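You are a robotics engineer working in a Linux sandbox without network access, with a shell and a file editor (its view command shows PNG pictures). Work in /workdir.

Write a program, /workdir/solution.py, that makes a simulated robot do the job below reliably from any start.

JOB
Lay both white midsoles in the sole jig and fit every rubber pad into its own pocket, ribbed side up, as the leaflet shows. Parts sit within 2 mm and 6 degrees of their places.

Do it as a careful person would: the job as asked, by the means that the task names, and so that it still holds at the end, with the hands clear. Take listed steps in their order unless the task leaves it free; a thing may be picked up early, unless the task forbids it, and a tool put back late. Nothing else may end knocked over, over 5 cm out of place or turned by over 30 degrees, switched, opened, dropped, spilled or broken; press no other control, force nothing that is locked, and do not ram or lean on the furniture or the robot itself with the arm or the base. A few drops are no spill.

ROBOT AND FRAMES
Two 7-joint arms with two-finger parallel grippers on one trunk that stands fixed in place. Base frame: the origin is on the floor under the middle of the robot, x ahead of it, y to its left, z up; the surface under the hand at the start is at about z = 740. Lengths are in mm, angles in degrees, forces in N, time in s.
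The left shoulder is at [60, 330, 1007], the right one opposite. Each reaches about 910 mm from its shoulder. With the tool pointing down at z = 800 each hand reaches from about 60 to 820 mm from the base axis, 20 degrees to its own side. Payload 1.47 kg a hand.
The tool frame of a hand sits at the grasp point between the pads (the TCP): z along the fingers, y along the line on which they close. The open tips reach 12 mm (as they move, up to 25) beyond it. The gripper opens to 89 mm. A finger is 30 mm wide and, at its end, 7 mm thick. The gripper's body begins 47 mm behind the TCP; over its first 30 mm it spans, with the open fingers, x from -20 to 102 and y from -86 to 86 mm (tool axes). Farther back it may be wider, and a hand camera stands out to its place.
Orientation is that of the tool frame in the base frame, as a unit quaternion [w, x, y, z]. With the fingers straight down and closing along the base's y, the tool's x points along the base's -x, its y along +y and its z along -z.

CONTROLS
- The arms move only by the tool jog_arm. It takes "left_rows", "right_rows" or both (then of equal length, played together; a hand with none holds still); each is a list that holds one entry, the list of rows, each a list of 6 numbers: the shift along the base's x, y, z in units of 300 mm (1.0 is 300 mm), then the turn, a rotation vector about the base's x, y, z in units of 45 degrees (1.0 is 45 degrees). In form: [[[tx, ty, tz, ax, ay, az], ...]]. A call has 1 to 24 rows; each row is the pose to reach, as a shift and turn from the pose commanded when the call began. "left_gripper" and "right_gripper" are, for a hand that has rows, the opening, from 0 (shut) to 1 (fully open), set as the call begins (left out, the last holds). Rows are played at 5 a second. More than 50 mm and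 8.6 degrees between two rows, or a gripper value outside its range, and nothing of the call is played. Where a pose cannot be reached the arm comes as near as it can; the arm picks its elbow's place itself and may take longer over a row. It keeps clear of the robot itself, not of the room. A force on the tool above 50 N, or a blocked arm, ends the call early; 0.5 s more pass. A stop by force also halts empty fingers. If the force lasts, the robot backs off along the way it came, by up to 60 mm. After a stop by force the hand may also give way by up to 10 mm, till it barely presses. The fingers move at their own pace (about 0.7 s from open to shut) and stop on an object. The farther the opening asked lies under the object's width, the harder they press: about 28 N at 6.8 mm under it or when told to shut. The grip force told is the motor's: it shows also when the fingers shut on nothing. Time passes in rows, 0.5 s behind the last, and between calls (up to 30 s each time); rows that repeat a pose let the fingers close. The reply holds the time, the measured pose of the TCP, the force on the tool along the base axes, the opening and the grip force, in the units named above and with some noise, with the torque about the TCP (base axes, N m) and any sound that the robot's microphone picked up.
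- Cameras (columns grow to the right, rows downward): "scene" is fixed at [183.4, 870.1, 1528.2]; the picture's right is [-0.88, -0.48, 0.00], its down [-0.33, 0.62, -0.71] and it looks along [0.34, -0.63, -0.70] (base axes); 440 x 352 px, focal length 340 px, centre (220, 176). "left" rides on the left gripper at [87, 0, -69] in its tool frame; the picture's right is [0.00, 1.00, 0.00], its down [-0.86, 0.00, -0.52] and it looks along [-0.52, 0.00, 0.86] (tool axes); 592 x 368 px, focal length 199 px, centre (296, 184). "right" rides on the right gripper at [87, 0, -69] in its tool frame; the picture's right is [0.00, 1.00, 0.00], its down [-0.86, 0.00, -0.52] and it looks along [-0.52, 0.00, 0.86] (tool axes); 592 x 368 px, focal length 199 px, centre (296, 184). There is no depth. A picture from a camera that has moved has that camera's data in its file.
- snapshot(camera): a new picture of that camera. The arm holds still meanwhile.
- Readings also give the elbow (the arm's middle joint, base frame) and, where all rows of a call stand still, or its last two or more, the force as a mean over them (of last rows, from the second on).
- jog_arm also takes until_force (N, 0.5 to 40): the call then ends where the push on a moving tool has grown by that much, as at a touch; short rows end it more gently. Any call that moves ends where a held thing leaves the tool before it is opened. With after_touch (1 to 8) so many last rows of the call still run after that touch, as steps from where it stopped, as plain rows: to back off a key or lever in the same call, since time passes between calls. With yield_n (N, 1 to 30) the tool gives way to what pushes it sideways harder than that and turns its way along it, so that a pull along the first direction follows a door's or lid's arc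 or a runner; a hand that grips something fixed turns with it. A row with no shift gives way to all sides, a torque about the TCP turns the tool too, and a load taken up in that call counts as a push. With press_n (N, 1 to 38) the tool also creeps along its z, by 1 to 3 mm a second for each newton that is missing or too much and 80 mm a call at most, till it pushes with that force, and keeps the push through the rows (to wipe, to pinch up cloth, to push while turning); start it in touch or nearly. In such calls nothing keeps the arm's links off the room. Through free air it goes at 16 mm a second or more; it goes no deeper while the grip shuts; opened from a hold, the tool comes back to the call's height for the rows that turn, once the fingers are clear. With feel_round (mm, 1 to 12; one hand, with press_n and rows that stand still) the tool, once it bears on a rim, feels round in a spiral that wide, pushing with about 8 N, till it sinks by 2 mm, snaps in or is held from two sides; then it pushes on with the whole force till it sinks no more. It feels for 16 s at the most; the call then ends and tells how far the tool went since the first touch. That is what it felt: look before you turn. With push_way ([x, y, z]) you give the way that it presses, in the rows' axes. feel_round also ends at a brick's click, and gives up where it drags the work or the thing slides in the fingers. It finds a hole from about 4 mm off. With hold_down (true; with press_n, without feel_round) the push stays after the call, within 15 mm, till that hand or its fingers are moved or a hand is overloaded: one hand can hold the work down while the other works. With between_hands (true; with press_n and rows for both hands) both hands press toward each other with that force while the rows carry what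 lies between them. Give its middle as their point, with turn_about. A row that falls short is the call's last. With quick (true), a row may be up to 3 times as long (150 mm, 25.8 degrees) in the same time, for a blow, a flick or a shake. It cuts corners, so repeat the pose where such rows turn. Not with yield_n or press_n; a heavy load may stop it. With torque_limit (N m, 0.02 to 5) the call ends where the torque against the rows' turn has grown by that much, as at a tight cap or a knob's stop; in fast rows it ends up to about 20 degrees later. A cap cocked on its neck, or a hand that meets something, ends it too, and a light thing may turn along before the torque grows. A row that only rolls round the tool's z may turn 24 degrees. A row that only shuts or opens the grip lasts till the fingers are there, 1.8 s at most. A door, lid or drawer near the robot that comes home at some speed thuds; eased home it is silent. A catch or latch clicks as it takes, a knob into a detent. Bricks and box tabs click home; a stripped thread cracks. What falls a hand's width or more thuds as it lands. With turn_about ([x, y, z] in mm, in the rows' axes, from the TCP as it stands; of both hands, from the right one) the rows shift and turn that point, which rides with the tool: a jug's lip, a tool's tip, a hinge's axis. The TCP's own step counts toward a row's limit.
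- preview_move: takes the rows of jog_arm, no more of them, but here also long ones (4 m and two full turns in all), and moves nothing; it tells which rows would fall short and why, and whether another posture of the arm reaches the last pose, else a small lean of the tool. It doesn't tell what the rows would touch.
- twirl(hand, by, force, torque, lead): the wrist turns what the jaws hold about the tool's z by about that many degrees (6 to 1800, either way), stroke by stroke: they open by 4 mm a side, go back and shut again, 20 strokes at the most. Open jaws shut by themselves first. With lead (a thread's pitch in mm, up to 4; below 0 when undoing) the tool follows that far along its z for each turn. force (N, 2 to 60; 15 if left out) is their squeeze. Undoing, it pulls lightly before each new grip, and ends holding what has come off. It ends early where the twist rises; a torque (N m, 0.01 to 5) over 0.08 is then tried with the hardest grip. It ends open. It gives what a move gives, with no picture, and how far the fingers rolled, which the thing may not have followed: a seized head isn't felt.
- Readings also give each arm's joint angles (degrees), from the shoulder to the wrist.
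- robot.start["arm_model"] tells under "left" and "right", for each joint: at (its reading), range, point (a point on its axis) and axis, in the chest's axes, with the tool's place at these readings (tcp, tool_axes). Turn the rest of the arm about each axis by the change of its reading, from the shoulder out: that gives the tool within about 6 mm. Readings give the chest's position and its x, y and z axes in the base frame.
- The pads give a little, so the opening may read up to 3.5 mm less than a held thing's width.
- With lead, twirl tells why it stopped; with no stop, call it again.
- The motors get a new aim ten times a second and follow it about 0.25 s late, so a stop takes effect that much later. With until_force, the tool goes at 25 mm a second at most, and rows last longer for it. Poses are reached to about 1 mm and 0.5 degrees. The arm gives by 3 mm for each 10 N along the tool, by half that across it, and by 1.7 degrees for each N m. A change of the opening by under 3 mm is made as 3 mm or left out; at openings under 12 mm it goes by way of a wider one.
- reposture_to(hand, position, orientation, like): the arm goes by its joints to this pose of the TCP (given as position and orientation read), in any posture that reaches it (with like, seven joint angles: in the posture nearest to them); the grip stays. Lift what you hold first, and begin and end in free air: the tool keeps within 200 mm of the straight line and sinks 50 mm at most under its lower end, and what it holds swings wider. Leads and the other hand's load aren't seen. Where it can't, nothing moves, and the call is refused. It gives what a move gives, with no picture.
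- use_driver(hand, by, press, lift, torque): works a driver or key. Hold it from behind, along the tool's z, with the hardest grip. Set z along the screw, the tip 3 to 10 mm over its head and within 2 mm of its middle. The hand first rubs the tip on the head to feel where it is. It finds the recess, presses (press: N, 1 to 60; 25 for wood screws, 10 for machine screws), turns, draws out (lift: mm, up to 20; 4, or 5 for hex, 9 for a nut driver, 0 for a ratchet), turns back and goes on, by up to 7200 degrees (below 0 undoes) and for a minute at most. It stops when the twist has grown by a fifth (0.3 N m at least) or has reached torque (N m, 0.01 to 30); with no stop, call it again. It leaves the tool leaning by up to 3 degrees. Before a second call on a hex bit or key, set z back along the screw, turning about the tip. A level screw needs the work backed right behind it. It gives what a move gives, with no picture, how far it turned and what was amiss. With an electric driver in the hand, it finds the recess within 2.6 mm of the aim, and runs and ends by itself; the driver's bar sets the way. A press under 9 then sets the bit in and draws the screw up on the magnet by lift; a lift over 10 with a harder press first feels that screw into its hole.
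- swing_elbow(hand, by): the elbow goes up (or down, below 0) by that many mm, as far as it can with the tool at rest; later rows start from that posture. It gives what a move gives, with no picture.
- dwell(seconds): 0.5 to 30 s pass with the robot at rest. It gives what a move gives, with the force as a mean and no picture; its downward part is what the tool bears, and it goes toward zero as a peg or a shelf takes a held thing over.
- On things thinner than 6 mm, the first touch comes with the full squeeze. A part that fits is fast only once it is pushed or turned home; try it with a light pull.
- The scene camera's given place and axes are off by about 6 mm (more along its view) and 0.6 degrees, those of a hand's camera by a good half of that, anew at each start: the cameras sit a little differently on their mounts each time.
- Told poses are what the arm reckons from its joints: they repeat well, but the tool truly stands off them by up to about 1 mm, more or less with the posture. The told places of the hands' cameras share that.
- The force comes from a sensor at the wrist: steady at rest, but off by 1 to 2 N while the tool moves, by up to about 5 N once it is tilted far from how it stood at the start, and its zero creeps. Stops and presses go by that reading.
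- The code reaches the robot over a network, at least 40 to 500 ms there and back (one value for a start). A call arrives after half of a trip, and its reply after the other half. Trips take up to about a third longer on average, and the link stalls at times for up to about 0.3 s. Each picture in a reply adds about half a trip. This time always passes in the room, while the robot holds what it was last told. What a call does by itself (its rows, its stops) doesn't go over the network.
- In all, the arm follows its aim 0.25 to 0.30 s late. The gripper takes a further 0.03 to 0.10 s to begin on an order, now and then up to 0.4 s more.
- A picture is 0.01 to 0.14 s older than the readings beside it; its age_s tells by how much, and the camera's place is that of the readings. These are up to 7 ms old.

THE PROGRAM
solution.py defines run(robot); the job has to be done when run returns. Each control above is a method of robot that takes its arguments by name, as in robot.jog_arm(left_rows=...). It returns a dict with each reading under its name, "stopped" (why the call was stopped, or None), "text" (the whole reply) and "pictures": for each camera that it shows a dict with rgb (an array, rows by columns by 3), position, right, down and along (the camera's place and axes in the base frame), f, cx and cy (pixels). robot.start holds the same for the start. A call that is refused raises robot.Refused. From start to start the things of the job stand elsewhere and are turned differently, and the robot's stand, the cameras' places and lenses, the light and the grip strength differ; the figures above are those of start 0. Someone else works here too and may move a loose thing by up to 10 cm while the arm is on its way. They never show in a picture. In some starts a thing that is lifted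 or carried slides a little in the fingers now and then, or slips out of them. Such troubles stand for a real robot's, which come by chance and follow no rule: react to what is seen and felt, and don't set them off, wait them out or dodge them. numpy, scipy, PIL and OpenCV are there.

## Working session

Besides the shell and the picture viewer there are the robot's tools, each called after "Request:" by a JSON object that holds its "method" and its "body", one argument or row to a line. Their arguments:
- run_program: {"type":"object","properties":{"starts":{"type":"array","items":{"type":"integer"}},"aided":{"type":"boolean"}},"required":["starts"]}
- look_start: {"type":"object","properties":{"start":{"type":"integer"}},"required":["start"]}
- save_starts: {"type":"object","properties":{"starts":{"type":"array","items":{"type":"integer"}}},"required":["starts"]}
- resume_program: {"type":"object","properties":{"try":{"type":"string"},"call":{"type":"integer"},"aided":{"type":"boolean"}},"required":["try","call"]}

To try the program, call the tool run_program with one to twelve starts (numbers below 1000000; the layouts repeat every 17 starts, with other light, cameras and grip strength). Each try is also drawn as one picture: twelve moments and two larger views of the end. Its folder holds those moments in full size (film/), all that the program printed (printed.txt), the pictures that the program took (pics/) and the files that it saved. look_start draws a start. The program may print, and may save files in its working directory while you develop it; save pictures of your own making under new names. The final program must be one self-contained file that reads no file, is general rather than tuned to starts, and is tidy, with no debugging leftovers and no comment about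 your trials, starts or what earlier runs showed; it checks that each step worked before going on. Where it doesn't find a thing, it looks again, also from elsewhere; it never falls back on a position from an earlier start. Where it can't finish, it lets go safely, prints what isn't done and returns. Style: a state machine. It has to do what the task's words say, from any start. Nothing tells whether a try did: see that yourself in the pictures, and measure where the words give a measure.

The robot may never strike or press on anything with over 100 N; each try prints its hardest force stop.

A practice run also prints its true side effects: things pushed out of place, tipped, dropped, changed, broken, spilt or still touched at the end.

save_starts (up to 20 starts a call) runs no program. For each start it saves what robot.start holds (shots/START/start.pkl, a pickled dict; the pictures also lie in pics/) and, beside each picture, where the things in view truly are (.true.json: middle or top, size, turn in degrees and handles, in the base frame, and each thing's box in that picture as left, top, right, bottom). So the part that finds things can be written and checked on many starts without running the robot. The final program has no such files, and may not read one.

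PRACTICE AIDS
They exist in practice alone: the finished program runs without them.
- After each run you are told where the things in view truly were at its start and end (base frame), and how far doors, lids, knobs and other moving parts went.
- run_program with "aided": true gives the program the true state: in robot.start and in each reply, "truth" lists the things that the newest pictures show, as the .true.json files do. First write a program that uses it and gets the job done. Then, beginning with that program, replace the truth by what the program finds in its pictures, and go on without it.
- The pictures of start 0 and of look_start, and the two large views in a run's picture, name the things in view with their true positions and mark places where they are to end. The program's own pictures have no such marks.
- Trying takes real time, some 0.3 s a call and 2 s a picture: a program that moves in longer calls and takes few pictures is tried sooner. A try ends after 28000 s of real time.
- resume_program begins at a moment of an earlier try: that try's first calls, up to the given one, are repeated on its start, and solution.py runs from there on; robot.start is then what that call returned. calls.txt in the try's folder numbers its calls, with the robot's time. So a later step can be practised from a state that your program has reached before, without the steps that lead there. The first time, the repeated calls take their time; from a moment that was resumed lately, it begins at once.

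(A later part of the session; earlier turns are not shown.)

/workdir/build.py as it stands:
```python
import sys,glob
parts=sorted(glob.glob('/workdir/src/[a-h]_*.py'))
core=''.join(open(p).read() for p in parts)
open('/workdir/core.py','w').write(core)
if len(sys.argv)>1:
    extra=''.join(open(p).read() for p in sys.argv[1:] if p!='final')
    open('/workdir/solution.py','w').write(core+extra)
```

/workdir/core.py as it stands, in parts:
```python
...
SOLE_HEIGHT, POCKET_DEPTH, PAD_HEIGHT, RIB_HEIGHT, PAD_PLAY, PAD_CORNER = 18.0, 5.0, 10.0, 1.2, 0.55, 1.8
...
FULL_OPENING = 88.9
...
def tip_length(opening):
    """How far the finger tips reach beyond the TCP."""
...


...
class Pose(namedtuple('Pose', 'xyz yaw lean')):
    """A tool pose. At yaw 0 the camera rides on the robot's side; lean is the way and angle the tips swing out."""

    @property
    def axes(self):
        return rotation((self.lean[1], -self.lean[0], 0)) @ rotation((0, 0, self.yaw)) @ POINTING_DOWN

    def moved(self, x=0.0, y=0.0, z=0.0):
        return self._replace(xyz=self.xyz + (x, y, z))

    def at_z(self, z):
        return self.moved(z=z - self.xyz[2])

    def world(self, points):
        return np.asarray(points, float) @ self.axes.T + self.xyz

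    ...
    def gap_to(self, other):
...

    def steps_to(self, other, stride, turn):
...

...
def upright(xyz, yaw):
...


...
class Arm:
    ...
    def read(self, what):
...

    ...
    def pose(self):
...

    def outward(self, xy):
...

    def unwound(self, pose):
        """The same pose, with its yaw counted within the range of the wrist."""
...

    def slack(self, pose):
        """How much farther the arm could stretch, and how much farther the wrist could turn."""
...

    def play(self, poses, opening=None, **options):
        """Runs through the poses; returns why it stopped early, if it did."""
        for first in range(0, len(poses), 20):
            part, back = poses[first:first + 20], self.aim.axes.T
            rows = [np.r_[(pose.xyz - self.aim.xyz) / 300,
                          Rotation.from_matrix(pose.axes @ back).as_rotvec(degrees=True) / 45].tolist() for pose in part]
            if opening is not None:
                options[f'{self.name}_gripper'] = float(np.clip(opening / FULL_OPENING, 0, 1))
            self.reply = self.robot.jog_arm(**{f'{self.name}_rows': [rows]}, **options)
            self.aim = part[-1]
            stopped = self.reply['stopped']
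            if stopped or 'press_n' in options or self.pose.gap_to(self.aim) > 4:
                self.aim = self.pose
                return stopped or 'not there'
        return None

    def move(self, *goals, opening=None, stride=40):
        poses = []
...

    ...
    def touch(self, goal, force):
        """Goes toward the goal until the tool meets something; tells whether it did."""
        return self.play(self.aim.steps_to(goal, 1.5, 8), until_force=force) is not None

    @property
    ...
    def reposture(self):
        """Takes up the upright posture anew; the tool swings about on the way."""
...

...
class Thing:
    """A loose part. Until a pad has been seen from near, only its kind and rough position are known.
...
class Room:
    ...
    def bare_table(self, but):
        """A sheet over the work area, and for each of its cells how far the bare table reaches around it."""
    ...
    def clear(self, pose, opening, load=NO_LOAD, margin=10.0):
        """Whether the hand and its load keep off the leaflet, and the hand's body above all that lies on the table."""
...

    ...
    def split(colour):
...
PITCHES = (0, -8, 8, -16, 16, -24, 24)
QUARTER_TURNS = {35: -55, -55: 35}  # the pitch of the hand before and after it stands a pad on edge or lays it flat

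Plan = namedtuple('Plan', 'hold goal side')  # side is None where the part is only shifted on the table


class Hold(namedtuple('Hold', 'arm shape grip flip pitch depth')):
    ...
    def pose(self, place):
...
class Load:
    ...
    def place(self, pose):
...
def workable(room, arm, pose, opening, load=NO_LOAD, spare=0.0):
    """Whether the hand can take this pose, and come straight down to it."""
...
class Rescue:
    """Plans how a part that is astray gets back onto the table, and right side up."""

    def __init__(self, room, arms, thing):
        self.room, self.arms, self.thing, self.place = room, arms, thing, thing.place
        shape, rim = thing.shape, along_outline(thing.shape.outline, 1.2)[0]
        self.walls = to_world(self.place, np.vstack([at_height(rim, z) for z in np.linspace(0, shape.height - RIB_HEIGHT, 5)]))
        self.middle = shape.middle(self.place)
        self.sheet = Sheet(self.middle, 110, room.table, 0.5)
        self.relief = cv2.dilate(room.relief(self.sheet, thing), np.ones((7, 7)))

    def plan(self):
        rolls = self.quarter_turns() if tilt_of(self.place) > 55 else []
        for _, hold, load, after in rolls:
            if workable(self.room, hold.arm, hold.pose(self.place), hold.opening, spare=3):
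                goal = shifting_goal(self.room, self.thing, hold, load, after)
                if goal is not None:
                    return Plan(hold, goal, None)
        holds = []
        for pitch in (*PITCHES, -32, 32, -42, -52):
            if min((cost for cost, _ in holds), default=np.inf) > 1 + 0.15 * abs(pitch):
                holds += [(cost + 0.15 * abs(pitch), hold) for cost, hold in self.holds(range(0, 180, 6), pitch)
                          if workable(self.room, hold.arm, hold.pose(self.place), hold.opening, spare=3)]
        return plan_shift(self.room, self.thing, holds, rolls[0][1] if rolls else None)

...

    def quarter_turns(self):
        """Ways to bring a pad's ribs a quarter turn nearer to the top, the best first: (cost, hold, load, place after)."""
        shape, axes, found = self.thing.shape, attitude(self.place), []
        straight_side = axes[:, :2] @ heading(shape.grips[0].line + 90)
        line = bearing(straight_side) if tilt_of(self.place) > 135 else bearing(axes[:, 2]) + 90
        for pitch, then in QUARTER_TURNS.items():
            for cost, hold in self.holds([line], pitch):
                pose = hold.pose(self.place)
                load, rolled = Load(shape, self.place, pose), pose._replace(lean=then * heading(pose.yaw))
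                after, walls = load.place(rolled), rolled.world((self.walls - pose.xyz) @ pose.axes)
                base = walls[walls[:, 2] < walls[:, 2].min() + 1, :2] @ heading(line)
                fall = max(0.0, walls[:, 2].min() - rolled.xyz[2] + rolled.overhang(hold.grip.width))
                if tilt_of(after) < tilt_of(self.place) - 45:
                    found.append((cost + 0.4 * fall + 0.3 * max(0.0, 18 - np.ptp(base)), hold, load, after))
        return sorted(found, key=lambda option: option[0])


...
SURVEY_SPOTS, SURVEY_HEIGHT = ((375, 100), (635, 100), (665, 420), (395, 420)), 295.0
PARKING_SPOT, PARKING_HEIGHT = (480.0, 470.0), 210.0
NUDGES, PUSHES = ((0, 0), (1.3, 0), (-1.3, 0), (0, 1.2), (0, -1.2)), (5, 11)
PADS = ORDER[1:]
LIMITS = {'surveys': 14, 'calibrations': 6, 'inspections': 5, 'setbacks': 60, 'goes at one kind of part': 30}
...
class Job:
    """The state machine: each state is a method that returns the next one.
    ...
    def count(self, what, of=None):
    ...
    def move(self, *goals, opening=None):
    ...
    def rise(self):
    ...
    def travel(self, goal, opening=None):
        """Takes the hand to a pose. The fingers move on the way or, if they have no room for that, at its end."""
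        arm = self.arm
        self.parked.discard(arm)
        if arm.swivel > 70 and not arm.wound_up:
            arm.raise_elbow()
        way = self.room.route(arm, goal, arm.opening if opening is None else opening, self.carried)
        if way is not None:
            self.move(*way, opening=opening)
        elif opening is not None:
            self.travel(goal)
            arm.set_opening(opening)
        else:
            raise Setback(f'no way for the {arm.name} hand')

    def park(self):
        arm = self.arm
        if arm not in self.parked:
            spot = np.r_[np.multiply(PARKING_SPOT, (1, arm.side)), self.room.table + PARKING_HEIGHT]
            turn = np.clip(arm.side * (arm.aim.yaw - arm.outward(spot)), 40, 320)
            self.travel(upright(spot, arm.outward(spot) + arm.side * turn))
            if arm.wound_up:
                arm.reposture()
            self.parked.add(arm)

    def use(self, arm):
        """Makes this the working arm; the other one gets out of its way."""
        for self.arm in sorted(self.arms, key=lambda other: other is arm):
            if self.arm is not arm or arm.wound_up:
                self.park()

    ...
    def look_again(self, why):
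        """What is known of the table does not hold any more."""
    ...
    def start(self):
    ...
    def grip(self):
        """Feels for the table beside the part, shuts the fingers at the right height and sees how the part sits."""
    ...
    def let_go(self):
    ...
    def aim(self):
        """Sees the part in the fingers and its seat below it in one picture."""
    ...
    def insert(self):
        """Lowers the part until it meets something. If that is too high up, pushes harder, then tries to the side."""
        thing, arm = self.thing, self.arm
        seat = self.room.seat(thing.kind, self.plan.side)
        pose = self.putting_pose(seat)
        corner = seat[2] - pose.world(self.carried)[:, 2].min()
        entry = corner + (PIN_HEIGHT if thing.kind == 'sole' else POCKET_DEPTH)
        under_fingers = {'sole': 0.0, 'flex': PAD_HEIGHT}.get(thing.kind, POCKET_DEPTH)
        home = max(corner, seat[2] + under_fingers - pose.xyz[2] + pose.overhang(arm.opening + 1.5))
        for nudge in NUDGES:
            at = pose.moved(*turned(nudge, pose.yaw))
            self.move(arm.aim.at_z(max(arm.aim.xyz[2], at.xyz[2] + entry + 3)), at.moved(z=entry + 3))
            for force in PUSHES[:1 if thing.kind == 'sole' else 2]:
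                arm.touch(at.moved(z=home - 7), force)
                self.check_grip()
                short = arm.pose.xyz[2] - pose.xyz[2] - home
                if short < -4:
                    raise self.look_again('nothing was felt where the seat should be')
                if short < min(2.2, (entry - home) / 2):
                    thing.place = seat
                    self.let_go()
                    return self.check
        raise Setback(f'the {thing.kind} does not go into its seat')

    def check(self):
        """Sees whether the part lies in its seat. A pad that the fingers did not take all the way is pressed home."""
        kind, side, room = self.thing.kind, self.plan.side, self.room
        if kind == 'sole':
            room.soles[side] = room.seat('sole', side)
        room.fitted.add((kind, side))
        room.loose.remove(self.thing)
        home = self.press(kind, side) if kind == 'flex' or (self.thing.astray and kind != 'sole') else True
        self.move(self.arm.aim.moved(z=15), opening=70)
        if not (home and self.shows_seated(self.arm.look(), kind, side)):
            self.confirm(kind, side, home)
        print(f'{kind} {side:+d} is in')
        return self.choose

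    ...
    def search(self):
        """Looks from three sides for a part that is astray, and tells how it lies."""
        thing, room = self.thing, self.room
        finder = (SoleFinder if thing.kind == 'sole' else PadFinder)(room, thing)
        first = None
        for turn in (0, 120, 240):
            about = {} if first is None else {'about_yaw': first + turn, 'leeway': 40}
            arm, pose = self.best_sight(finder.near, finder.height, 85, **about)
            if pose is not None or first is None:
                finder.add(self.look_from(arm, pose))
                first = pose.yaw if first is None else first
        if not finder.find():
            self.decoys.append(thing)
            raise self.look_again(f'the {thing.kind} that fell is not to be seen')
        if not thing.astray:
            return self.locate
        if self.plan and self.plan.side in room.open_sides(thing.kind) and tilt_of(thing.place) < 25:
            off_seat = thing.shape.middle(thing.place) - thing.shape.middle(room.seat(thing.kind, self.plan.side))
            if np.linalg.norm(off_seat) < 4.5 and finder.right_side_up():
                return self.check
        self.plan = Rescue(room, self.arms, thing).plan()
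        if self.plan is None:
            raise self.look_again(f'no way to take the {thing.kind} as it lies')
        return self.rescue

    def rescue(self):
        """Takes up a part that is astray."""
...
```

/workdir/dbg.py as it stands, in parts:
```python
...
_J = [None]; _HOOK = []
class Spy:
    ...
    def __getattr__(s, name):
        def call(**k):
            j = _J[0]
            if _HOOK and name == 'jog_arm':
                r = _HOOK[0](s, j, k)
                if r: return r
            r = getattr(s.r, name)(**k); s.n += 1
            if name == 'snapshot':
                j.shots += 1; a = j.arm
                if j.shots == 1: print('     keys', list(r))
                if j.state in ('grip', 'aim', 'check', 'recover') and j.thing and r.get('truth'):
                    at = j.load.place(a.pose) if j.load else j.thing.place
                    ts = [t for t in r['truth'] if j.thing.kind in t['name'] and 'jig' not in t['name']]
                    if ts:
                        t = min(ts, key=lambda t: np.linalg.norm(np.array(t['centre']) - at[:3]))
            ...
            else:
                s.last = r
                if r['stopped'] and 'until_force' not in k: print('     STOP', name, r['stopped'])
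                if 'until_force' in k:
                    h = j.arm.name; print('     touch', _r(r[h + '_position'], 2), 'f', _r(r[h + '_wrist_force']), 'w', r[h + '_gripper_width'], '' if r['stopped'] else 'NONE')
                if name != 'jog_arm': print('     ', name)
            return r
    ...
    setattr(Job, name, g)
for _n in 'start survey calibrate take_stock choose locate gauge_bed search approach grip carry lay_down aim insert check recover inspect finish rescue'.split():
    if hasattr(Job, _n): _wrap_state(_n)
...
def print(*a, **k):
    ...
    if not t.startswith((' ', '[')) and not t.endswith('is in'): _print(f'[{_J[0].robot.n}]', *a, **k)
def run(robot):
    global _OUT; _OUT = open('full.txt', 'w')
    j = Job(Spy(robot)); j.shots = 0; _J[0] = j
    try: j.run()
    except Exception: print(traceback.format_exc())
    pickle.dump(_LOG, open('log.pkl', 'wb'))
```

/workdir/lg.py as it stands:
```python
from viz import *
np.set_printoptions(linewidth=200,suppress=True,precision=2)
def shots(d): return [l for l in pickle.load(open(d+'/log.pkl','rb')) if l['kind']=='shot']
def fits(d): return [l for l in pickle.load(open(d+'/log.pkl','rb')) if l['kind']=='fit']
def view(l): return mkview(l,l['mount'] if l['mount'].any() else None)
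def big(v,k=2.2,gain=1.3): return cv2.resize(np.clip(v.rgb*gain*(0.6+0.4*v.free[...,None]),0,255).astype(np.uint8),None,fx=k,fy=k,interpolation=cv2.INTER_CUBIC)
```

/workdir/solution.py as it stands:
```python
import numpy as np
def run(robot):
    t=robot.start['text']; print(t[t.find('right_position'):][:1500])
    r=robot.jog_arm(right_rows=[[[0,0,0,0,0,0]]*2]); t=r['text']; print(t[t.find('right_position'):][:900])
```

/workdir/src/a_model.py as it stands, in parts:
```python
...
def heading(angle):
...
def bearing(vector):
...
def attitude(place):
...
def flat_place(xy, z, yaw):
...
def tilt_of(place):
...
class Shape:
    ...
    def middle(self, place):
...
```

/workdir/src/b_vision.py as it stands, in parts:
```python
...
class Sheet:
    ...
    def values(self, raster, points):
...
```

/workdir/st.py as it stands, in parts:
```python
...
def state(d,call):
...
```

```bash
cd /workdir && cat > t35.py <<'E'
from st import *
room,arms,arm,th,l=state('021_start11',524)
th.place=np.array([598.7, 161.1, 748.5, -141.6, 83.7, -19.9]); th.side=-1; th.astray=True
R=Rescue(room,arms,th); rolls=R.quarter_turns(); print(len(rolls),attitude(th.place)[:,2])
for c,h,load,after in rolls[:10]:
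    p=h.pose(th.place)
    print(round(c,1),h.arm.name,h.flip,h.pitch,round(h.depth,1),round(h.grip.width,1),p,np.array(h.arm.slack(p)),room.clear(p,h.opening),p.world(HAND_BULK)[:,2].min(),workable(room,h.arm,p,h.opening,spare=3),tilt_of(after))
E
python t35.py 2>&1 | cut -c1-260; sed -n '/^\[677/,$p' runs/021_start11/full.txt | grep -v "choose\|recover\|\] search\|\] carry\|NONE" | cut -c1-220 | head -50
```

```text
18 [-0.42  0.9   0.07]
10.5 left 0 -55 22.0 56.4 Pose(xyz=array([590.92, 175.1 , 766.83]), yaw=np.float64(115.02601262020531), lean=array([ 23.27, -49.84])) [209.74  77.97] True 765.2006137411009 True 3.9668668477080136
10.9 right 0 -55 22.0 56.4 Pose(xyz=array([590.92, 175.1 , 766.83]), yaw=np.float64(-244.9739873797947), lean=array([ 23.27, -49.84])) [-115.52    7.31] True 765.2006137411009 False 3.9668668477080153
14.1 left 0 -55 22.0 56.4 Pose(xyz=array([593.46, 169.67, 766.83]), yaw=np.float64(115.0260126202053), lean=array([ 23.27, -49.84])) [209.86  78.72] True 765.2006137411009 True 3.9668668477080185
14.4 right 0 -55 22.0 56.4 Pose(xyz=array([593.46, 169.67, 766.83]), yaw=np.float64(-244.9739873797947), lean=array([ 23.27, -49.84])) [-112.22    7.62] True 765.2006137411009 False 3.9668668477080153
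14.6 left 180 35 22.0 56.4 Pose(xyz=array([594.61, 167.21, 768.46]), yaw=np.float64(295.0260126202053), lean=array([ 14.81, -31.71])) [233.32  10.01] False 756.9764391495037 False 3.9668668477080167
14.8 left 180 35 22.0 56.4 Pose(xyz=array([592.07, 172.64, 768.46]), yaw=np.float64(295.0260126202053), lean=array([ 14.81, -31.71])) [236.37  10.29] False 756.9764391495037 False 3.9668668477080167
15.0 right 180 35 22.0 56.4 Pose(xyz=array([594.61, 167.21, 768.46]), yaw=np.float64(-64.97398737979472), lean=array([ 14.81, -31.71])) [-72.35  62.59] False 756.9764391495037 False 3.966866847708021
15.2 right 180 35 22.0 56.4 Pose(xyz=array([592.07, 172.64, 768.46]), yaw=np.float64(-64.9739873797947), lean=array([ 14.81, -31.71])) [-75.24  63.12] False 756.9764391495037 False 3.9668668477080202
17.6 left 0 -55 22.0 56.4 Pose(xyz=array([596.  , 164.23, 766.83]), yaw=np.float64(115.02601262020531), lean=array([ 23.27, -49.84])) [210.01  79.47] True 765.2006137411009 True 3.9668668477080136
17.7 left 180 35 22.0 56.4 Pose(xyz=array([597.15, 161.77, 768.46]), yaw=np.float64(295.0260126202053), lean=array([ 14.81, -31.71])) [230.22   9.74] False 756.9764391495037 False 3.9668668477080167
[677 t=1550] rescue toe -1 at [600.7, 161.7, 748.1, -136.8, 74.0, -19.0] left line 346 w 56.4 flip 180 pitch 35 depth 22.0 -> None [580.0, 200.4, 751.6, 14.0, -13.2, 3.4]
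rescue: the toe is not between the fingers as it should be
found toe True astray True at [610.0, 144.0, 749.0] tilt 89 in 1s; truth ([0.0, -0.0, -0.0], 90)
[692 t=1591] rescue toe -1 at [608.6, 139.6, 749.0, -177.2, 86.7, -21.9] left line 255 w 9.3 flip 180 pitch 0 depth 22.0 -> None [600.0, 140.4, 748.8, -177.4, 86.7, -21.9]
[698 t=1624] lay_down 
     touch [601.1, 144.0, 766.9] f [0.7, 0.0, 1.9] w 9.6 
found toe True astray True at [602.0, 146.0, 750.0] tilt 74 in 1s; truth ([-1.0, -2.0, -1.0], 90)
[709 t=1649] rescue toe -1 at [601.6, 141.1, 748.3, -170.3, 71.8, -19.8] left line 345 w 56.4 flip 180 pitch 35 depth 22.0 -> None [600.0, 180.4, 751.6, -295.0, -15.0, 4.1]
rescue: the left hand stopped on its way (not there)
found toe True astray True at [597.0, 133.0, 749.0] tilt 73 in 2s; truth ([-1.0, -2.0, -0.0], 90)
[724 t=1690] rescue toe -1 at [596.4, 128.3, 748.0, -173.9, 70.5, -17.7] left line 346 w 56.4 flip 180 pitch 35 depth 22.0 -> None [600.0, 160.4, 751.7, -299.1, -16.8, 4.2]
     STOP jog_arm stopped in row 3 (left hand): the force on the tool passed its limit at 50 N (the readings are from after the stop); the commanded pose is now the measured one
rescue: the toe is not between the fingers as it should be
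      swing_elbow
found toe True astray True at [597.0, 118.0, 748.0] tilt 87 in 2s; truth ([0.0, -1.0, 1.0], 90)
[740 t=1732] rescue toe -1 at [593.0, 114.8, 748.2, 149.8, 84.8, -21.2] left line -102 w 11.0 flip 180 pitch 0 depth 22.0 -> None [600.0, 140.4, 748.7, 177.5, 84.8, -21.2]
[746 t=1752] lay_down 
     touch [601.3, 144.2, 766.5] f [0.2, 0.4, 2.2] w 9.6 
found toe True astray True at [604.0, 145.0, 749.0] tilt 77 in 2s; truth ([-1.0, -1.0, -0.0], 90)
[757 t=1776] rescue toe -1 at [603.1, 140.3, 748.3, -173.4, 73.8, -20.2] left line 345 w 56.4 flip 180 pitch 35 depth 22.0 -> None [600.0, 180.4, 751.6, -298.0, -13.0, 3.5]
rescue: the toe is not between the fingers as it should be
found toe True astray True at [594.0, 122.0, 745.0] tilt 180 in 2s; truth ([-0.0, 0.0, -0.0], 180)
[772 t=1819] rescue toe 1 at [594.3, 121.7, 750.0, 0.0, 179.7, -11.2] left line 159 w 56.4 flip 0 pitch -55 depth 9.2 -> None [600.0, 160.4, 754.9, -184.6, -87.4, -21.6]
      swing_elbow
[780 t=1854] lay_down 
     touch [599.3, 176.1, 774.3] f [1.2, 0.8, 1.8] w 54.8 
found toe True astray True at [604.0, 158.0, 755.0] tilt 105 in 2s; truth ([1.0, -1.0, -3.0], 90)
[791 t=1878] rescue toe 1 at [603.7, 162.4, 756.2, 146.4, -79.5, -67.9] left line -44 w 15.0 flip 0 pitch 0 depth 22.0 -> None [600.0, 160.4, 755.4, 271.1, -79.5, -67.9]
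[797 t=1903] lay_down 
     touch [599.3, 166.1, 777.3] f [0.9, 0.7, 1.4] w 9.9 
found toe True astray True at [602.0, 162.0, 752.0] tilt 94 in 2s; truth ([-0.0, -0.0, -0.0], 90)
[808 t=1927] rescue toe 1 at [599.1, 158.7, 752.5, -77.0, -76.6, -53.9] left line 215 w 53.4 flip 180 pitch 35 depth 22.0 -> None [620.0, 180.4, 757.5, -177.0, -3.0, -2.1]
carry: the left hand stopped on its way (not there)
[819 t=1956] lay_down 
     touch [587.5, 183.6, 766.7] f [2.4, 1.0, 2.4] w 24.4 
Giving up: too many goes at one kind of part
[823 t=1966] finish 
Not done: toe +1, toe -1, flex +1, flex -1
```

Request:
{"method": "resume_program", "body": {
  "try": "021_start0",
  "call": 120
}}

```text
start 0: the program ran to its end; ended at 237 s after 1 calls; force stops 0; side effects: sole arch1 is still touched; picture: runs/023_start0/film.png
truly, at the start (base frame, mm): sole jig middle [590.0, 160.0, 753.0], turned -90.0 degrees; midsole middle [596.0, 399.0, 749.0], turned -91.0 degrees; heel pad middle [743.0, 335.0, 745.0], turned 177.0 degrees; arch plate middle [451.0, 467.0, 745.0], turned -98.0 degrees; inner ball pad middle [855.0, -191.0, 745.0], turned -113.0 degrees; outer ball pad middle [522.0, 590.0, 745.0], turned 97.0 degrees; flex pad middle [681.0, -231.0, 745.0], turned 11.0 degrees; toe pad middle [536.0, 523.0, 745.0], turned -37.0 degrees; midsole middle [615.0, -32.0, 749.0], turned -97.0 degrees; heel pad middle [706.0, -142.0, 745.0], turned -112.0 degrees; arch plate middle [457.0, -59.0, 745.0], turned -91.0 degrees; inner ball pad middle [750.0, 405.0, 745.0], turned 122.0 degrees; outer ball pad middle [778.0, -110.0, 745.0], turned 101.0 degrees; flex pad middle [322.0, 522.0, 745.0], turned 160.0 degrees; toe pad middle [485.0, -160.0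, 745.0], turned 137.0 degrees
truly, at the end (base frame, mm): sole jig middle [590.0, 160.0, 753.0], turned -90.0 degrees; midsole middle [593.0, 214.0, 761.0], turned -90.0 degrees; heel pad middle [743.0, 335.0, 745.0], turned 177.0 degrees; arch plate middle [573.0, 220.0, 770.0], turned -90.0 degrees; inner ball pad middle [855.0, -191.0, 745.0], turned -113.0 degrees; outer ball pad middle [522.0, 590.0, 745.0], turned 97.0 degrees; flex pad middle [681.0, -231.0, 745.0], turned 11.0 degrees; toe pad middle [536.0, 523.0, 745.0], turned -37.0 degrees; midsole middle [593.0, 106.0, 761.0], turned -90.0 degrees; heel pad middle [706.0, -142.0, 745.0], turned -112.0 degrees; arch plate middle [557.0, 72.0, 792.0], turned -90.0 degrees; inner ball pad middle [750.0, 405.0, 745.0], turned 122.0 degrees; outer ball pad middle [778.0, -110.0, 745.0], turned 101.0 degrees; flex pad middle [322.0, 522.0, 745.0], turned 160.0 degrees; toe pad middle [485.0, -160.0, 745.0], turned 137.0 degrees; heel lift middle [500.0, 678.0, 743.0], turned -88.0 degrees
right_position: [556.3, 73.2, 814.9]
right_orientation: [-0.003, 0.709, 0.705, 0.002]
right_wrist_force: [0.3, 0.5, -0.2]
right_wrist_torque: [-0.09, 0.04, 0.0]
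right_gripper_width: 42.3
right_gripper_force: 27.3
right_joint angles: [175.2, -80.7, -92.9, 76.9, -80.1, 89.0, -17.9]
right_elbow: [352.9, -302.0, 1051.9]
right hand out of reach, approached as far as the arm can: row 7 (row 7: joint 1 at its end (1 is at the shoulder); short by 34.0 mm and 0.0 degrees)
right joints allow a turn about the tool's z of: [190.0, -150.0]
chest position: [-0.0, -0.2, 1006.9]
chest axes: [[1.0, 0.0, 0.0], [0.0, 1.0, 0.0], [0.0, 0.0, 1.0]]
right_position: [556.5, 73.0, 815.6]
right_orientation: [-0.004, 0.709, 0.705, 0.003]
right_wrist_force: [0.2, 0.4, -0.1]
right_mean force: [0.04, 0.45, -0.05]
right_wrist_torque: [-0.07, 0.04, 0.0]
right_gripper_width: 42.3
right_gripper_force: 27.6
right_joint angles: [175.1, -80.6, -92.8, 77.0, -80.0, 89.0, -17.9]
right_elbow: [352.8, -303.0, 1052.0]
right joints allow a turn about the tool's z of: [190.0, -150.0]
chest position: [-0.1, -0.2, 1006.9]
chest axes: [[1.0, 0.0, 0.0], [0.0, 1.0, 0.0], [0.0, 0.0, 1.0]]
```

```bash
cd /workdir && cat > t34.py <<'E'
from lg import *
import sys,glob
np.set_printoptions(precision=0)
for d in sorted(glob.glob('runs/018*')+glob.glob('runs/021*')):
    L=shots(d)
    for h in ('left','right'):
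        H=[l for l in L if l['hand']==h]; bad=[i for i,l in enumerate(H) if abs(l['reply'][h+'_joint angles'][2])>62]
        show=sorted({k for i in bad for k in (i-1,i,i+1) if 0<=k<len(H)})
        for i in show:
            l=H[i]; r=l['reply']; print(d[9:],h,l['call'],l['state'],np.array(r[h+'_position']),np.array(r[h+'_joint angles']),np.array(r[h+'_elbow']))
E
python t34.py | cut -c1-170; python - <<'E'
import pickle,numpy as np
r=pickle.load(open('/workdir/shots/0/start.pkl','rb'))
for j in r['arm_model']['right']['joints'] if 'joints' in r['arm_model']['right'] else r['arm_model']['right'].items(): print(j)
E
```

```text
start10 right 31 calibrate [596.  88. 871.] [ 55.  53. -33.  59.  27.  74. 130.] [ 233. -131. 1146.]
start10 right 102 approach [ 470. -210.  808.] [ 121.  -32. -104.  134.  -45.   47.  -58.] [ 188. -447. 1249.]
start10 right 107 grip [ 469. -209.  770.] [ 128.  -35. -113.  134.  -51.   43.  -54.] [ 213. -447. 1234.]
start10 right 110 aim [573.   1. 816.] [ 173.  -52. -125.   89.  -46.   64.  -31.] [ 312. -317. 1164.]
start10 right 116 check [573.   2. 824.] [ 171.  -54. -121.   88.  -49.   67.  -30.] [ 316. -324. 1159.]
start10 right 139 approach [460. 243. 808.] [ 66.  61. -23.  54.  21.  69. 120.] [ 191.  -83. 1109.]
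start8 left 249 approach [825. 414. 812.] [-25.  57.  20.  74.  52.  29. -96.] [ 315.  428. 1126.]
start8 left 261 locate [411. 285. 810.] [-64. -15.  74. 151.  26.  36. -55.] [  79.  253. 1294.]
start8 left 300 approach [ 600. -100.  810.] [ 17.  63.  44.  58. -41.  72. -51.] [ 316.  214. 1105.]
start0 right 32 calibrate [605. 196. 893.] [ 61.  58. -36.  53.  35.  61. 128.] [ 218. -107. 1125.]
start0 right 113 approach [457. -59. 807.] [ 149.  -42. -110.  122.  -50.   54.  -21.] [ 264. -395. 1214.]
start0 right 118 grip [457. -58. 769.] [ 153.  -45. -115.  122.  -56.   51.  -18.] [ 281. -390. 1197.]
start0 right 132 locate [561. -89. 809.] [ 64.  36. -44. 106.  32.  51. -87.] [ 183. -163. 1220.]
start14 left 250 locate [624. -71. 810.] [ 21.  59.  27.  58. -25.  68. -85.] [ 308.  208. 1117.]
start14 left 313 approach [318. 212. 810.] [-37. -43.  70. 161.  54.  51. 100.] [ -58.  179. 1235.]
start14 left 318 grip [316. 212. 770.] [-38. -23.  74. 164.  47.  31. 108.] [  13.  228. 1283.]
start14 left 323 aim [681. 110. 816.] [ -2.  52.  34.  73. -30.  64. -42.] [ 319.  311. 1153.]
('at', [82.57, -23.84, -50.03, 120.83, -18.57, 75.75, -140.09])
('range', [[-175.0, 175.0], [-116.0, 118.0], [-175.0, 175.0], [-3.0, 181.0], [-175.0, 175.0], [-95.0, 178.0], [-175.0, 175.0]])
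('point', [[60.0, -330.0, 0.0], [60.0, -330.0, 0.0], [44.7, -447.4, 268.0], [88.6, -422.0, 281.6], [373.3, -217.0, 268.6], [373.3, -217.0, 268.6], [431.7, -168.2, 171.7]])
('axis', [[0.0, 0.0, 1.0], [-0.9916, 0.1293, 0.0], [-0.0523, -0.4008, 0.9147], [-0.5463, 0.7782, 0.3098], [0.7446, 0.6206, -0.2458], [-0.64, 0.7684, 0.0011], [-0.0005, 0.0011, -1.0]])
('slides', [False, False, False, False, False, False, False])
('tcp', [431.6, -168.1, 21.9])
('tool_axes', [[-1.0, 0.0021, 0.0005], [0.0021, 1.0, 0.0011], [-0.0005, 0.0011, -1.0]])
```

```bash
cd /workdir && cat > ed.py <<'E'
def sub(path,a,b,n=1):
    s=open(path).read(); assert s.count(a)>=1,(path,a); assert n!=1 or s.count(a)==1,(path,a,s.count(a)); open(path,'w').write(s.replace(a,b))
A,B,C,D,E,F,G=['src/'+n+'.py' for n in 'a_model b_vision c_arm d_room e_find f_plan g_job'.split()]
E
python - <<'EOF'
from ed import *
sub(C,'''            stopped = self.reply['stopped']
            if stopped or 'press_n' in options or self.pose.gap_to(self.aim) > 4:
                self.aim = self.pose
                return stopped or 'not there'
        return None
''','''            stopped = self.reply['stopped']
            if stopped or 'out of reach' in self.reply['text'] or (not force and self.pose.gap_to(self.aim) > 4):
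                self.aim = self.pose
                return stopped or 'short of its goal'
        return None
''')
sub(C,'''    def play(self, poses, opening=None, **options):
        """Runs through the poses; returns why it stopped early, if it did."""
''','''    def play(self, poses, opening=None, force=None):
        """Runs through the poses, or until a force is felt; returns why it stopped early, if it did."""
        options = {'until_force': force} if force else {}
        if opening is not None:
            options[f'{self.name}_gripper'] = float(np.clip(opening / FULL_OPENING, 0, 1))
''')
sub(C,'''            if opening is not None:
                options[f'{self.name}_gripper'] = float(np.clip(opening / FULL_OPENING, 0, 1))
            self.reply =''','''            self.reply =''')
sub(C,'''        """Goes toward the goal until the tool meets something; tells whether it did."""
        return self.play(self.aim.steps_to(goal, 1.5, 8), until_force=force) is not None
''','''        """Goes down toward the goal until the tool meets something, and rests on it; tells whether it did."""
        if self.play(self.aim.steps_to(goal, 1.5, 8), force=force):
            return True
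        held_up = self.pose.xyz[2] - self.aim.xyz[2]
        if held_up > 2:
            self.play([self.aim.moved(z=held_up)])
        return held_up > 2
''')
sub(C,'''    @property
    def wound_up(self):
        return abs(self.read('joint angles')[2]) > 85
''','''    @property
    def winding(self):
        """How far the upper arm or the forearm is rolled out of its upright posture."""
        return np.abs(self.read('joint angles')[[2, 4]]).max()
''')
sub(G,"if arm.swivel > 70 and not arm.wound_up:","if arm.swivel > 70 and arm.winding < WOUND_UP:")
sub(G,'''            turn = np.clip(arm.side * (arm.aim.yaw - arm.outward(spot)), 40, 320)
''','''            turn = np.clip(arm.side * (arm.aim.yaw - arm.outward(arm.aim.xyz)), 40, 320)
''')
sub(G,'''            if arm.wound_up:
                arm.reposture()''','''            if arm.winding > WOUND_UP / 3:
                arm.reposture()''')
sub(G,"if self.arm is not arm or arm.wound_up:","if self.arm is not arm or arm.winding > WOUND_UP:")
sub(G,"PARKING_SPOT, PARKING_HEIGHT = (480.0, 470.0), 210.0\n","PARKING_SPOT, PARKING_HEIGHT = (480.0, 470.0), 210.0\nWOUND_UP = 80.0\n")
sub(G,'''                    thing.place = seat
                    self.let_go()
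                    return self.check
''','''                    return self.check
''')
sub(G,'''        room.loose.remove(self.thing)
''','''        room.loose.remove(self.thing)
        if self.load:
            self.let_go()
''')
sub(G,'''        self.plan = Rescue(room, self.arms, thing).plan()
        if self.plan is None:
            raise self.look_again(f'no way to take the {thing.kind} as it lies')
        return self.rescue
''','''        rescue = Rescue(room, self.arms, thing)
        self.plan = rescue.plan()
        if self.plan is None:
            raise self.look_again(f'no way to take the {thing.kind} as it lies')
        return self.topple if isinstance(self.plan, Push) else self.rescue

    def topple(self):
        """Tips over a pad that stands on edge, away from its ribs."""
        thing, (arm, begin, end) = self.thing, self.plan
        self.plan = None
        self.use(arm)
        self.travel(begin, 0)
        thing.place = flat_place(end.xyz, self.room.table, thing.place[3])
        arm.move(end, stride=5)
        self.rise()
        return self.choose
''')
sub(G,"        rescue = Rescue(room, self.arms, thing)\n        self.plan = rescue.plan()\n","        self.plan = Rescue(room, self.arms, thing).plan()\n")
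sub(F,'''QUARTER_TURNS = {35: -55, -55: 35}  # the pitch of the hand before and after it stands a pad on edge or lays it flat
''','''QUARTER_TURNS = {33: -57, -57: 33}  # the pitch of the hand before and after it stands a pad on edge
''')
sub(F,'''only shifted on the table
''','''only shifted on the table
Push = namedtuple('Push', 'arm begin end')
''')
sub(F,'''    """Plans how a part that is astray gets back onto the table, and right side up."""
''','''    """Plans how a part that is astray gets back onto the table, and right side up.

    A pad that lies upside down is stood on edge, and one that stands on edge is tipped over.
    """
''')
sub(F,'''        rolls = self.quarter_turns() if tilt_of(self.place) > 55 else []
        for _, hold, load, after in rolls:
''','''        push = self.toppling() if self.thing.kind != 'sole' and 60 < tilt_of(self.place) < 120 else None
        if push:
            return push
        rolls = self.quarter_turns() if tilt_of(self.place) > 175 else []
        for _, hold, load, after in rolls:
''')
sub(F,'''    def quarter_turns(self):
        """Ways to bring a pad's ribs a quarter turn nearer to the top, the best first: (cost, hold, load, place after)."""
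        shape, axes, found = self.thing.shape, attitude(self.place), []
        straight_side = axes[:, :2] @ heading(shape.grips[0].line + 90)
        line = bearing(straight_side) if tilt_of(self.place) > 135 else bearing(axes[:, 2]) + 90
''','''    def toppling(self):
        """A push with the shut fingers high up on the ribbed face, if there is room for it."""
        room, ribs = self.room, bearing(attitude(self.place)[:, 2])
        sheet, bare = room.bare_table(self.thing)
        if sheet.values(bare, self.middle[None])[0] < 38:
            return None
        z = room.table + tip_length(0) + max(PAD_HEIGHT + 2.5, 0.7 * np.ptp(self.walls[:, 2]))
        for arm, turn in product(sorted(self.arms, key=lambda arm: abs(arm.shoulder[1] - self.middle[1])), (90, -90)):
            begin = arm.unwound(upright(np.r_[self.middle[:2] + 25 * heading(ribs), z], ribs + turn))
            end = begin.moved(*-33 * heading(ribs))
            if all(workable(room, arm, pose, 0, spare=3) for pose in (begin, end)):
                return Push(arm, begin, end)
        return None

    def quarter_turns(self):
        """Ways to stand a pad on edge, the best first: (cost, hold, load, place after)."""
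        shape, found = self.thing.shape, []
        line = bearing(attitude(self.place)[:, :2] @ heading(shape.grips[0].line + 90))
''')
sub(F,'''                if tilt_of(after) < tilt_of(self.place) - 45:
                    found.append((cost + 0.4 * fall + 0.3 * max(0.0, 18 - np.ptp(base)), hold, load, after))
''','''                found.append((cost + 0.4 * fall + 0.3 * max(0.0, 18 - np.ptp(base)), hold, load, after))
''')
sub('dbg.py',"inspect finish rescue'","inspect finish rescue topple'")
sub('dbg.py',"""                if 'until_force' in k:
""","""                if 'out of reach' in r['text']: print('     NOTE', [x for x in r['text'].split('\\n') if 'out of reach' in x], r[j.arm.name + '_joint angles'])
                if 'until_force' in k:
""")
sub('dbg.py',"""def run(robot):
    global _OUT; _OUT = open('full.txt', 'w')
    j = Job(Spy(robot)); j.shots = 0; _J[0] = j
""","""def _make(spy): return Job(spy)
def run(robot):
    global _OUT; _OUT = open('full.txt', 'w')
    j = _make(Spy(robot)); j.shots = 0; _J[0] = j
""")
EOF
cat > res.py <<'E'
# usage: res.py run call [python statements run on job j] -> solution.py that resumes the job at 'choose'
import sys,pickle,base64,subprocess
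from lg import *
d,call=sys.argv[1],int(sys.argv[2]); L=[l for l in shots('runs/'+d) if l['call']<=call]; l=L[-1]
S={k:l[k] for k in ('table','jig','soles','fitted','leaflet','loose','lookalikes')}; S['hand']=l['hand']; S['arms']={}
for h in ('left','right'):
    m=[x for x in L if x['hand']==h][-1]; r=m['reply']; R=Rotation.from_quat(np.roll(r[h+'_orientation'],-1)).as_matrix()
    S['arms'][h]=(m['mount'],(m['told'][0]-r[h+'_position'])@R,m['told'][1]@R)
subprocess.run(['python','build.py','dbg.py',*sys.argv[4:]])
open('solution.py','a').write(f'''
import base64
def _make(spy):
    S=pickle.loads(base64.b64decode({base64.b64encode(pickle.dumps(S))!r}))
    spy.start=dict(spy.start); spy.start['pictures']={{h:dict(position=np.zeros(3),right=[1,0,0],down=[0,1,0],along=[0,0,1]) for h in ('left','right')}}
    j=Job(spy); room=j.room; j.uncalibrated=[]; j.survey_due=False
    for a in j.arms:
        a.mount,a.eye,a.lens=S['arms'][a.name]; a.aim=a.unwound(a.pose); a.home=a.unwound(upright((430,170*a.side,1050),0))
        if a.name==S['hand']: j.arm=a
    for k in ('table','jig','soles','fitted','leaflet'): setattr(room,k,S[k])
    room.middle=room.jig; room.lookalikes=[Thing(k,p) for k,p in S['lookalikes']]
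    for k,s,p,me in S['loose']:
        t=Thing(k,p,s); room.loose.append(t)
        if me: j.thing=t
    j.start=j.choose
    {sys.argv[3] if len(sys.argv)>3 else ''}
    return j
''')
E
python res.py 021_start11 524 "j.lose()" && python -c "import ast;ast.parse(open('solution.py').read())"
```

```text
(no output)
```

Request:
{"method": "resume_program", "body": {
  "try": "021_start11",
  "call": 525,
  "aided": true
}}

```text
start 11: the program ran to its end; ended at 1475 s after 253 calls; force stops 0; side effects: none; picture: runs/024_start11/film.png
truly, at the start (base frame, mm): sole jig middle [590.0, -40.0, 753.0], turned -90.0 degrees; midsole middle [512.0, 182.0, 749.0], turned -85.0 degrees; heel pad middle [390.0, 42.0, 745.0], turned 60.0 degrees; arch plate middle [705.0, 132.0, 745.0], turned -124.0 degrees; inner ball pad middle [901.0, -300.0, 745.0], turned 122.0 degrees; outer ball pad middle [408.0, 271.0, 745.0], turned -10.0 degrees; flex pad middle [657.0, -422.0, 745.0], turned 9.0 degrees; toe pad middle [530.0, 353.0, 745.0], turned 120.0 degrees; midsole middle [508.0, -234.0, 749.0], turned -100.0 degrees; heel pad middle [506.0, -414.0, 745.0], turned 153.0 degrees; arch plate middle [470.0, -331.0, 745.0], turned -90.0 degrees; inner ball pad middle [803.0, 237.0, 745.0], turned 68.0 degrees; outer ball pad middle [664.0, -279.0, 745.0], turned 163.0 degrees; flex pad middle [702.0, 223.0, 745.0], turned -115.0 degrees; toe pad middle [339.0, -404.0, 745.0], turned -88.0 degrees
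truly, at the end (base frame, mm): sole jig middle [590.0, -40.0, 753.0], turned -90.0 degrees; midsole middle [592.0, 15.0, 761.0], turned -90.0 degrees; heel pad middle [516.0, 16.0, 770.0], turned -90.0 degrees; arch plate middle [572.0, 20.0, 770.0], turned -90.0 degrees; inner ball pad middle [630.0, -3.0, 770.0], turned -90.0 degrees; outer ball pad middle [620.0, 34.0, 770.0], turned -90.0 degrees; flex pad middle [653.0, 15.0, 770.0], turned -90.0 degrees; toe pad middle [676.0, 14.0, 770.0], turned -91.0 degrees; midsole middle [592.0, -94.0, 761.0], turned -90.0 degrees; heel pad middle [516.0, -96.0, 770.0], turned -90.0 degrees; arch plate middle [572.0, -100.0, 770.0], turned -90.0 degrees; inner ball pad middle [629.0, -76.0, 770.0], turned -90.0 degrees; outer ball pad middle [621.0, -113.0, 770.0], turned -89.0 degrees; flex pad middle [653.0, -94.0, 770.0], turned -90.0 degrees; toe pad middle [676.0, -93.0, 770.0], turned -89.0 degrees; heel lift middle [500.0, 478.0, 743.0], turned -88.0 degrees
[9] found toe True astray True at [597.0, 165.0, 752.0] tilt 76 in 1s; truth ([1.0, -0.0, -3.0], 90)
[20] found toe True astray True at [603.0, 153.0, 745.0] tilt 180 in 2s; truth ([2.0, -1.0, -0.0], 180)
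[28] carry: the left hand stopped on its way (stopped in row 5 (left hand): the held thing left the tool; the commanded pose is now the measured one)
[37] found toe True astray False at [538.0, 225.0, 745.0] tilt 0 in 2s; truth ([0.0, -0.0, -0.0], 0)
[74] aim: the toe has slid in the fingers
[113] carry: the right hand stopped on its way (stopped in row 5 (right hand): the held thing left the tool; the commanded pose is now the measured one)
[122] found flex True astray True at [654.0, -146.0, 758.0] tilt 3 in 2s; truth ([-0.0, -1.0, -1.0], 0)
[139] found flex True astray False at [660.0, -221.0, 745.0] tilt 0 in 2s; truth ([0.0, -0.0, -0.0], 0)
[150] carry: the right hand stopped on its way (stopped in row 12 (right hand): the held thing left the tool; the commanded pose is now the measured one)
[160] found flex True astray True at [656.0, -68.0, 777.0] tilt 30 in 2s; truth ([0.0, -2.0, -2.0], 0)
[178] found flex True astray False at [658.0, -218.0, 745.0] tilt 0 in 2s; truth ([-1.0, -0.0, -0.0], 0)
[253] All parts are in their places.
```

```bash
cd /workdir && grep -n "lay_down\|locate\|choose" runs/021_start13/full.txt | sed -n '/\[29[0-9]/,/\[32/p' | cut -c1-60; python res.py 021_start13 303 "j.thing.place=flat_place((540,-168.7),740.5,-95)" && python - <<'E'
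s=open('/workdir/solution.py').read()
s=s.replace("if name != 'jog_arm': print('     ', name)","if name != 'jog_arm': print('     ', name, r[j.arm.name + '_joint angles'], r['t'])")
open('/workdir/solution.py','w').write(s)
E
sed -i "s/if name != 'jog_arm': print('     ', name)/if name != 'jog_arm': print('     ', name, r[j.arm.name + '_joint angles'], r['t'])/" dbg.py
```

```text
230:[298 t=598] lay_down 
233:[302 t=609] choose 
234:[302 t=609] locate 
254:[323 t=645] choose 
```

Request:
{"method": "resume_program", "body": {
  "try": "021_start13",
  "call": 303,
  "aided": true
}}

```text
start 13: the program ran to its end; ended at 1028 s after 212 calls; force stops 0; side effects: none; picture: runs/025_start13/film.png
truly, at the start (base frame, mm): sole jig middle [640.0, 10.0, 753.0], turned -90.0 degrees; midsole middle [546.0, 212.0, 749.0], turned -84.0 degrees; heel pad middle [769.0, 383.0, 745.0], turned -51.0 degrees; arch plate middle [580.0, 338.0, 745.0], turned 75.0 degrees; inner ball pad middle [903.0, -229.0, 745.0], turned -131.0 degrees; outer ball pad middle [476.0, 5.0, 745.0], turned 94.0 degrees; flex pad middle [734.0, -290.0, 745.0], turned 22.0 degrees; toe pad middle [582.0, 429.0, 745.0], turned -134.0 degrees; midsole middle [611.0, -184.0, 749.0], turned -87.0 degrees; heel pad middle [847.0, -368.0, 745.0], turned -169.0 degrees; arch plate middle [559.0, -268.0, 745.0], turned -67.0 degrees; inner ball pad middle [891.0, 371.0, 745.0], turned -25.0 degrees; outer ball pad middle [437.0, -357.0, 745.0], turned 147.0 degrees; flex pad middle [503.0, 353.0, 745.0], turned 118.0 degrees; toe pad middle [574.0, -346.0, 745.0], turned -153.0 degrees
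truly, at the end (base frame, mm): sole jig middle [640.0, 10.0, 753.0], turned -90.0 degrees; midsole middle [643.0, 64.0, 761.0], turned -90.0 degrees; heel pad middle [567.0, 66.0, 770.0], turned -90.0 degrees; arch plate middle [624.0, 69.0, 770.0], turned -90.0 degrees; inner ball pad middle [681.0, 46.0, 770.0], turned -91.0 degrees; outer ball pad middle [671.0, 83.0, 770.0], turned -90.0 degrees; flex pad middle [703.0, 64.0, 770.0], turned -90.0 degrees; toe pad middle [727.0, 62.0, 770.0], turned -90.0 degrees; midsole middle [642.0, -44.0, 761.0], turned -89.0 degrees; heel pad middle [566.0, -47.0, 770.0], turned -89.0 degrees; arch plate middle [623.0, -50.0, 770.0], turned -89.0 degrees; inner ball pad middle [679.0, -26.0, 770.0], turned -89.0 degrees; outer ball pad middle [671.0, -63.0, 770.0], turned -89.0 degrees; flex pad middle [703.0, -44.0, 770.0], turned -89.0 degrees; toe pad middle [726.0, -43.0, 770.0], turned -89.0 degrees
[128] carry: the left hand stopped on its way (stopped in row 3 (left hand): the held thing left the tool; the commanded pose is now the measured one)
[137] found flex True astray False at [540.0, -171.0, 745.0] tilt 0 in 2s; truth ([-0.0, 0.0, -0.0], 0)
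[212] All parts are in their places.
```

```bash
cd /workdir && grep "reposture\|NOTE\|swing" runs/025_start13/full.txt | cut -c1-160 | head -20; sed -n 1,12p runs/025_start13/full.txt | cut -c1-140; python - <<'E'
from lg import *
np.set_printoptions(precision=0)
for l in shots('runs/025_start13')[:14]:
    r=l['reply']; print(l['call'],l['state'],l['hand'],np.array(r['right_position']),np.array(r['right_joint angles']))
E
```

```text
     NOTE ['right hand out of reach, approached as far as the arm can: row 1'] [-21.9, 30.6, 16.2, 139.5, -64.2, -37.4, 8.6]
      swing_elbow [-21.9, 30.6, 16.2, 139.5, -64.2, -37.4, 8.6] 613.6
      reposture_to [-14.0, -4.0, -4.2, 124.3, -0.6, 59.7, -34.3] 625.4
      reposture_to [-16.9, -3.9, -1.4, 124.2, -0.4, 59.9, 0.2] 701.7
      reposture_to [-16.3, -4.1, -2.0, 124.5, -0.5, 59.4, 140.2] 842.9
     NOTE ['left hand out of reach, approached as far as the arm can: row 1'] [28.8, 49.5, 18.8, 72.3, -16.3, 60.8, -56.6]
      swing_elbow [28.8, 49.5, 18.8, 72.3, -16.3, 60.8, -56.6] 881.2
     NOTE ['right hand out of reach, approached as far as the arm can: row 1'] [26.3, 49.8, 10.9, 63.3, -8.8, 67.9, -27.5]
      swing_elbow [26.3, 49.8, 10.9, 63.3, -8.8, 67.9, -27.5] 1004.0
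[0 t=611] choose table 740.47 jig [639.6, 10.7, 740.5, 270.0] leaflet [815.5, 34.0, 740.5, -82.0] [('inner', 1.0, [540.0, -169.0]), ('inner'
[0 t=611] locate 
     NOTE ['right hand out of reach, approached as far as the arm can: row 1'] [-21.9, 30.6, 16.2, 139.5, -64.2, -37.4, 8.6]
      swing_elbow [-21.9, 30.6, 16.2, 139.5, -64.2, -37.4, 8.6] 613.6
     keys ['stopped', 'text', 'taken', 'truth', 'pictures']
[4 t=617] approach inner 1 at [538.9, -169.9, 740.5, -102.6, -0.0, 0.0] left line 104 w 27.0 flip 180 pitch 0 depth 4.5 -> 1 [679.5, 45.6, 7
      reposture_to [-14.0, -4.0, -4.2, 124.3, -0.6, 59.7, -34.3] 625.4
     fit approach q 1.0 n 145 mis 0.03 d [-0.0, -0.7, -0.0, 0.2, 0.0, -0.0]
[9 t=632] grip 
     touch [538.9, -169.3, 764.1] f [-0.3, -0.1, 0.4] w 38.7 
     truth inner ball pad off [0.2, 0.6, -0.5] tilt 0 z [740.0, 750.0]
     fit fit_held q 0.98 n 66 mis 0.05 d [-0.0, 0.7, -0.0, -0.0, -0.0, -0.0]
4 locate right [ 496. -219.  811.] [  34.   38.  -29.   95. -158.  -52.  128.]
9 approach left [ 480. -470.  950.] [-14.  -4.  -4. 124.  -1.  60. -34.]
14 grip left [ 480. -470.  950.] [-14.  -4.  -4. 124.  -1.  60. -34.]
17 aim left [ 480. -470.  950.] [-14.  -4.  -4. 124.  -1.  60. -34.]
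25 check left [ 480. -470.  950.] [-14.  -4.  -4. 124.  -1.  60. -34.]
27 locate left [ 480. -470.  950.] [-14.  -4.  -4. 124.  -1.  60. -34.]
29 approach left [ 480. -470.  950.] [-14.  -4.  -4. 124.  -1.  60. -34.]
41 locate left [ 480. -470.  950.] [-14.  -4.  -4. 124.  -1.  60. -34.]
46 approach right [520. 190. 811.] [ 36.  59.  24.  57. -22.  68. -64.]
51 grip right [521. 190. 772.] [ 37.  63.  22.  56. -22.  66. -63.]
54 aim right [682. -29. 817.] [ 19.  57.  14.  56. -13.  69. -44.]
60 check right [681. -28. 827.] [ 19.  56.  14.  56. -13.  70. -44.]
63 locate left [ 480. -471.  950.] [-16.  -4.  -3. 124.  -0.  59. -50.]
66 approach left [ 480. -471.  950.] [-16.  -4.  -3. 124.  -0.  59. -50.]
```

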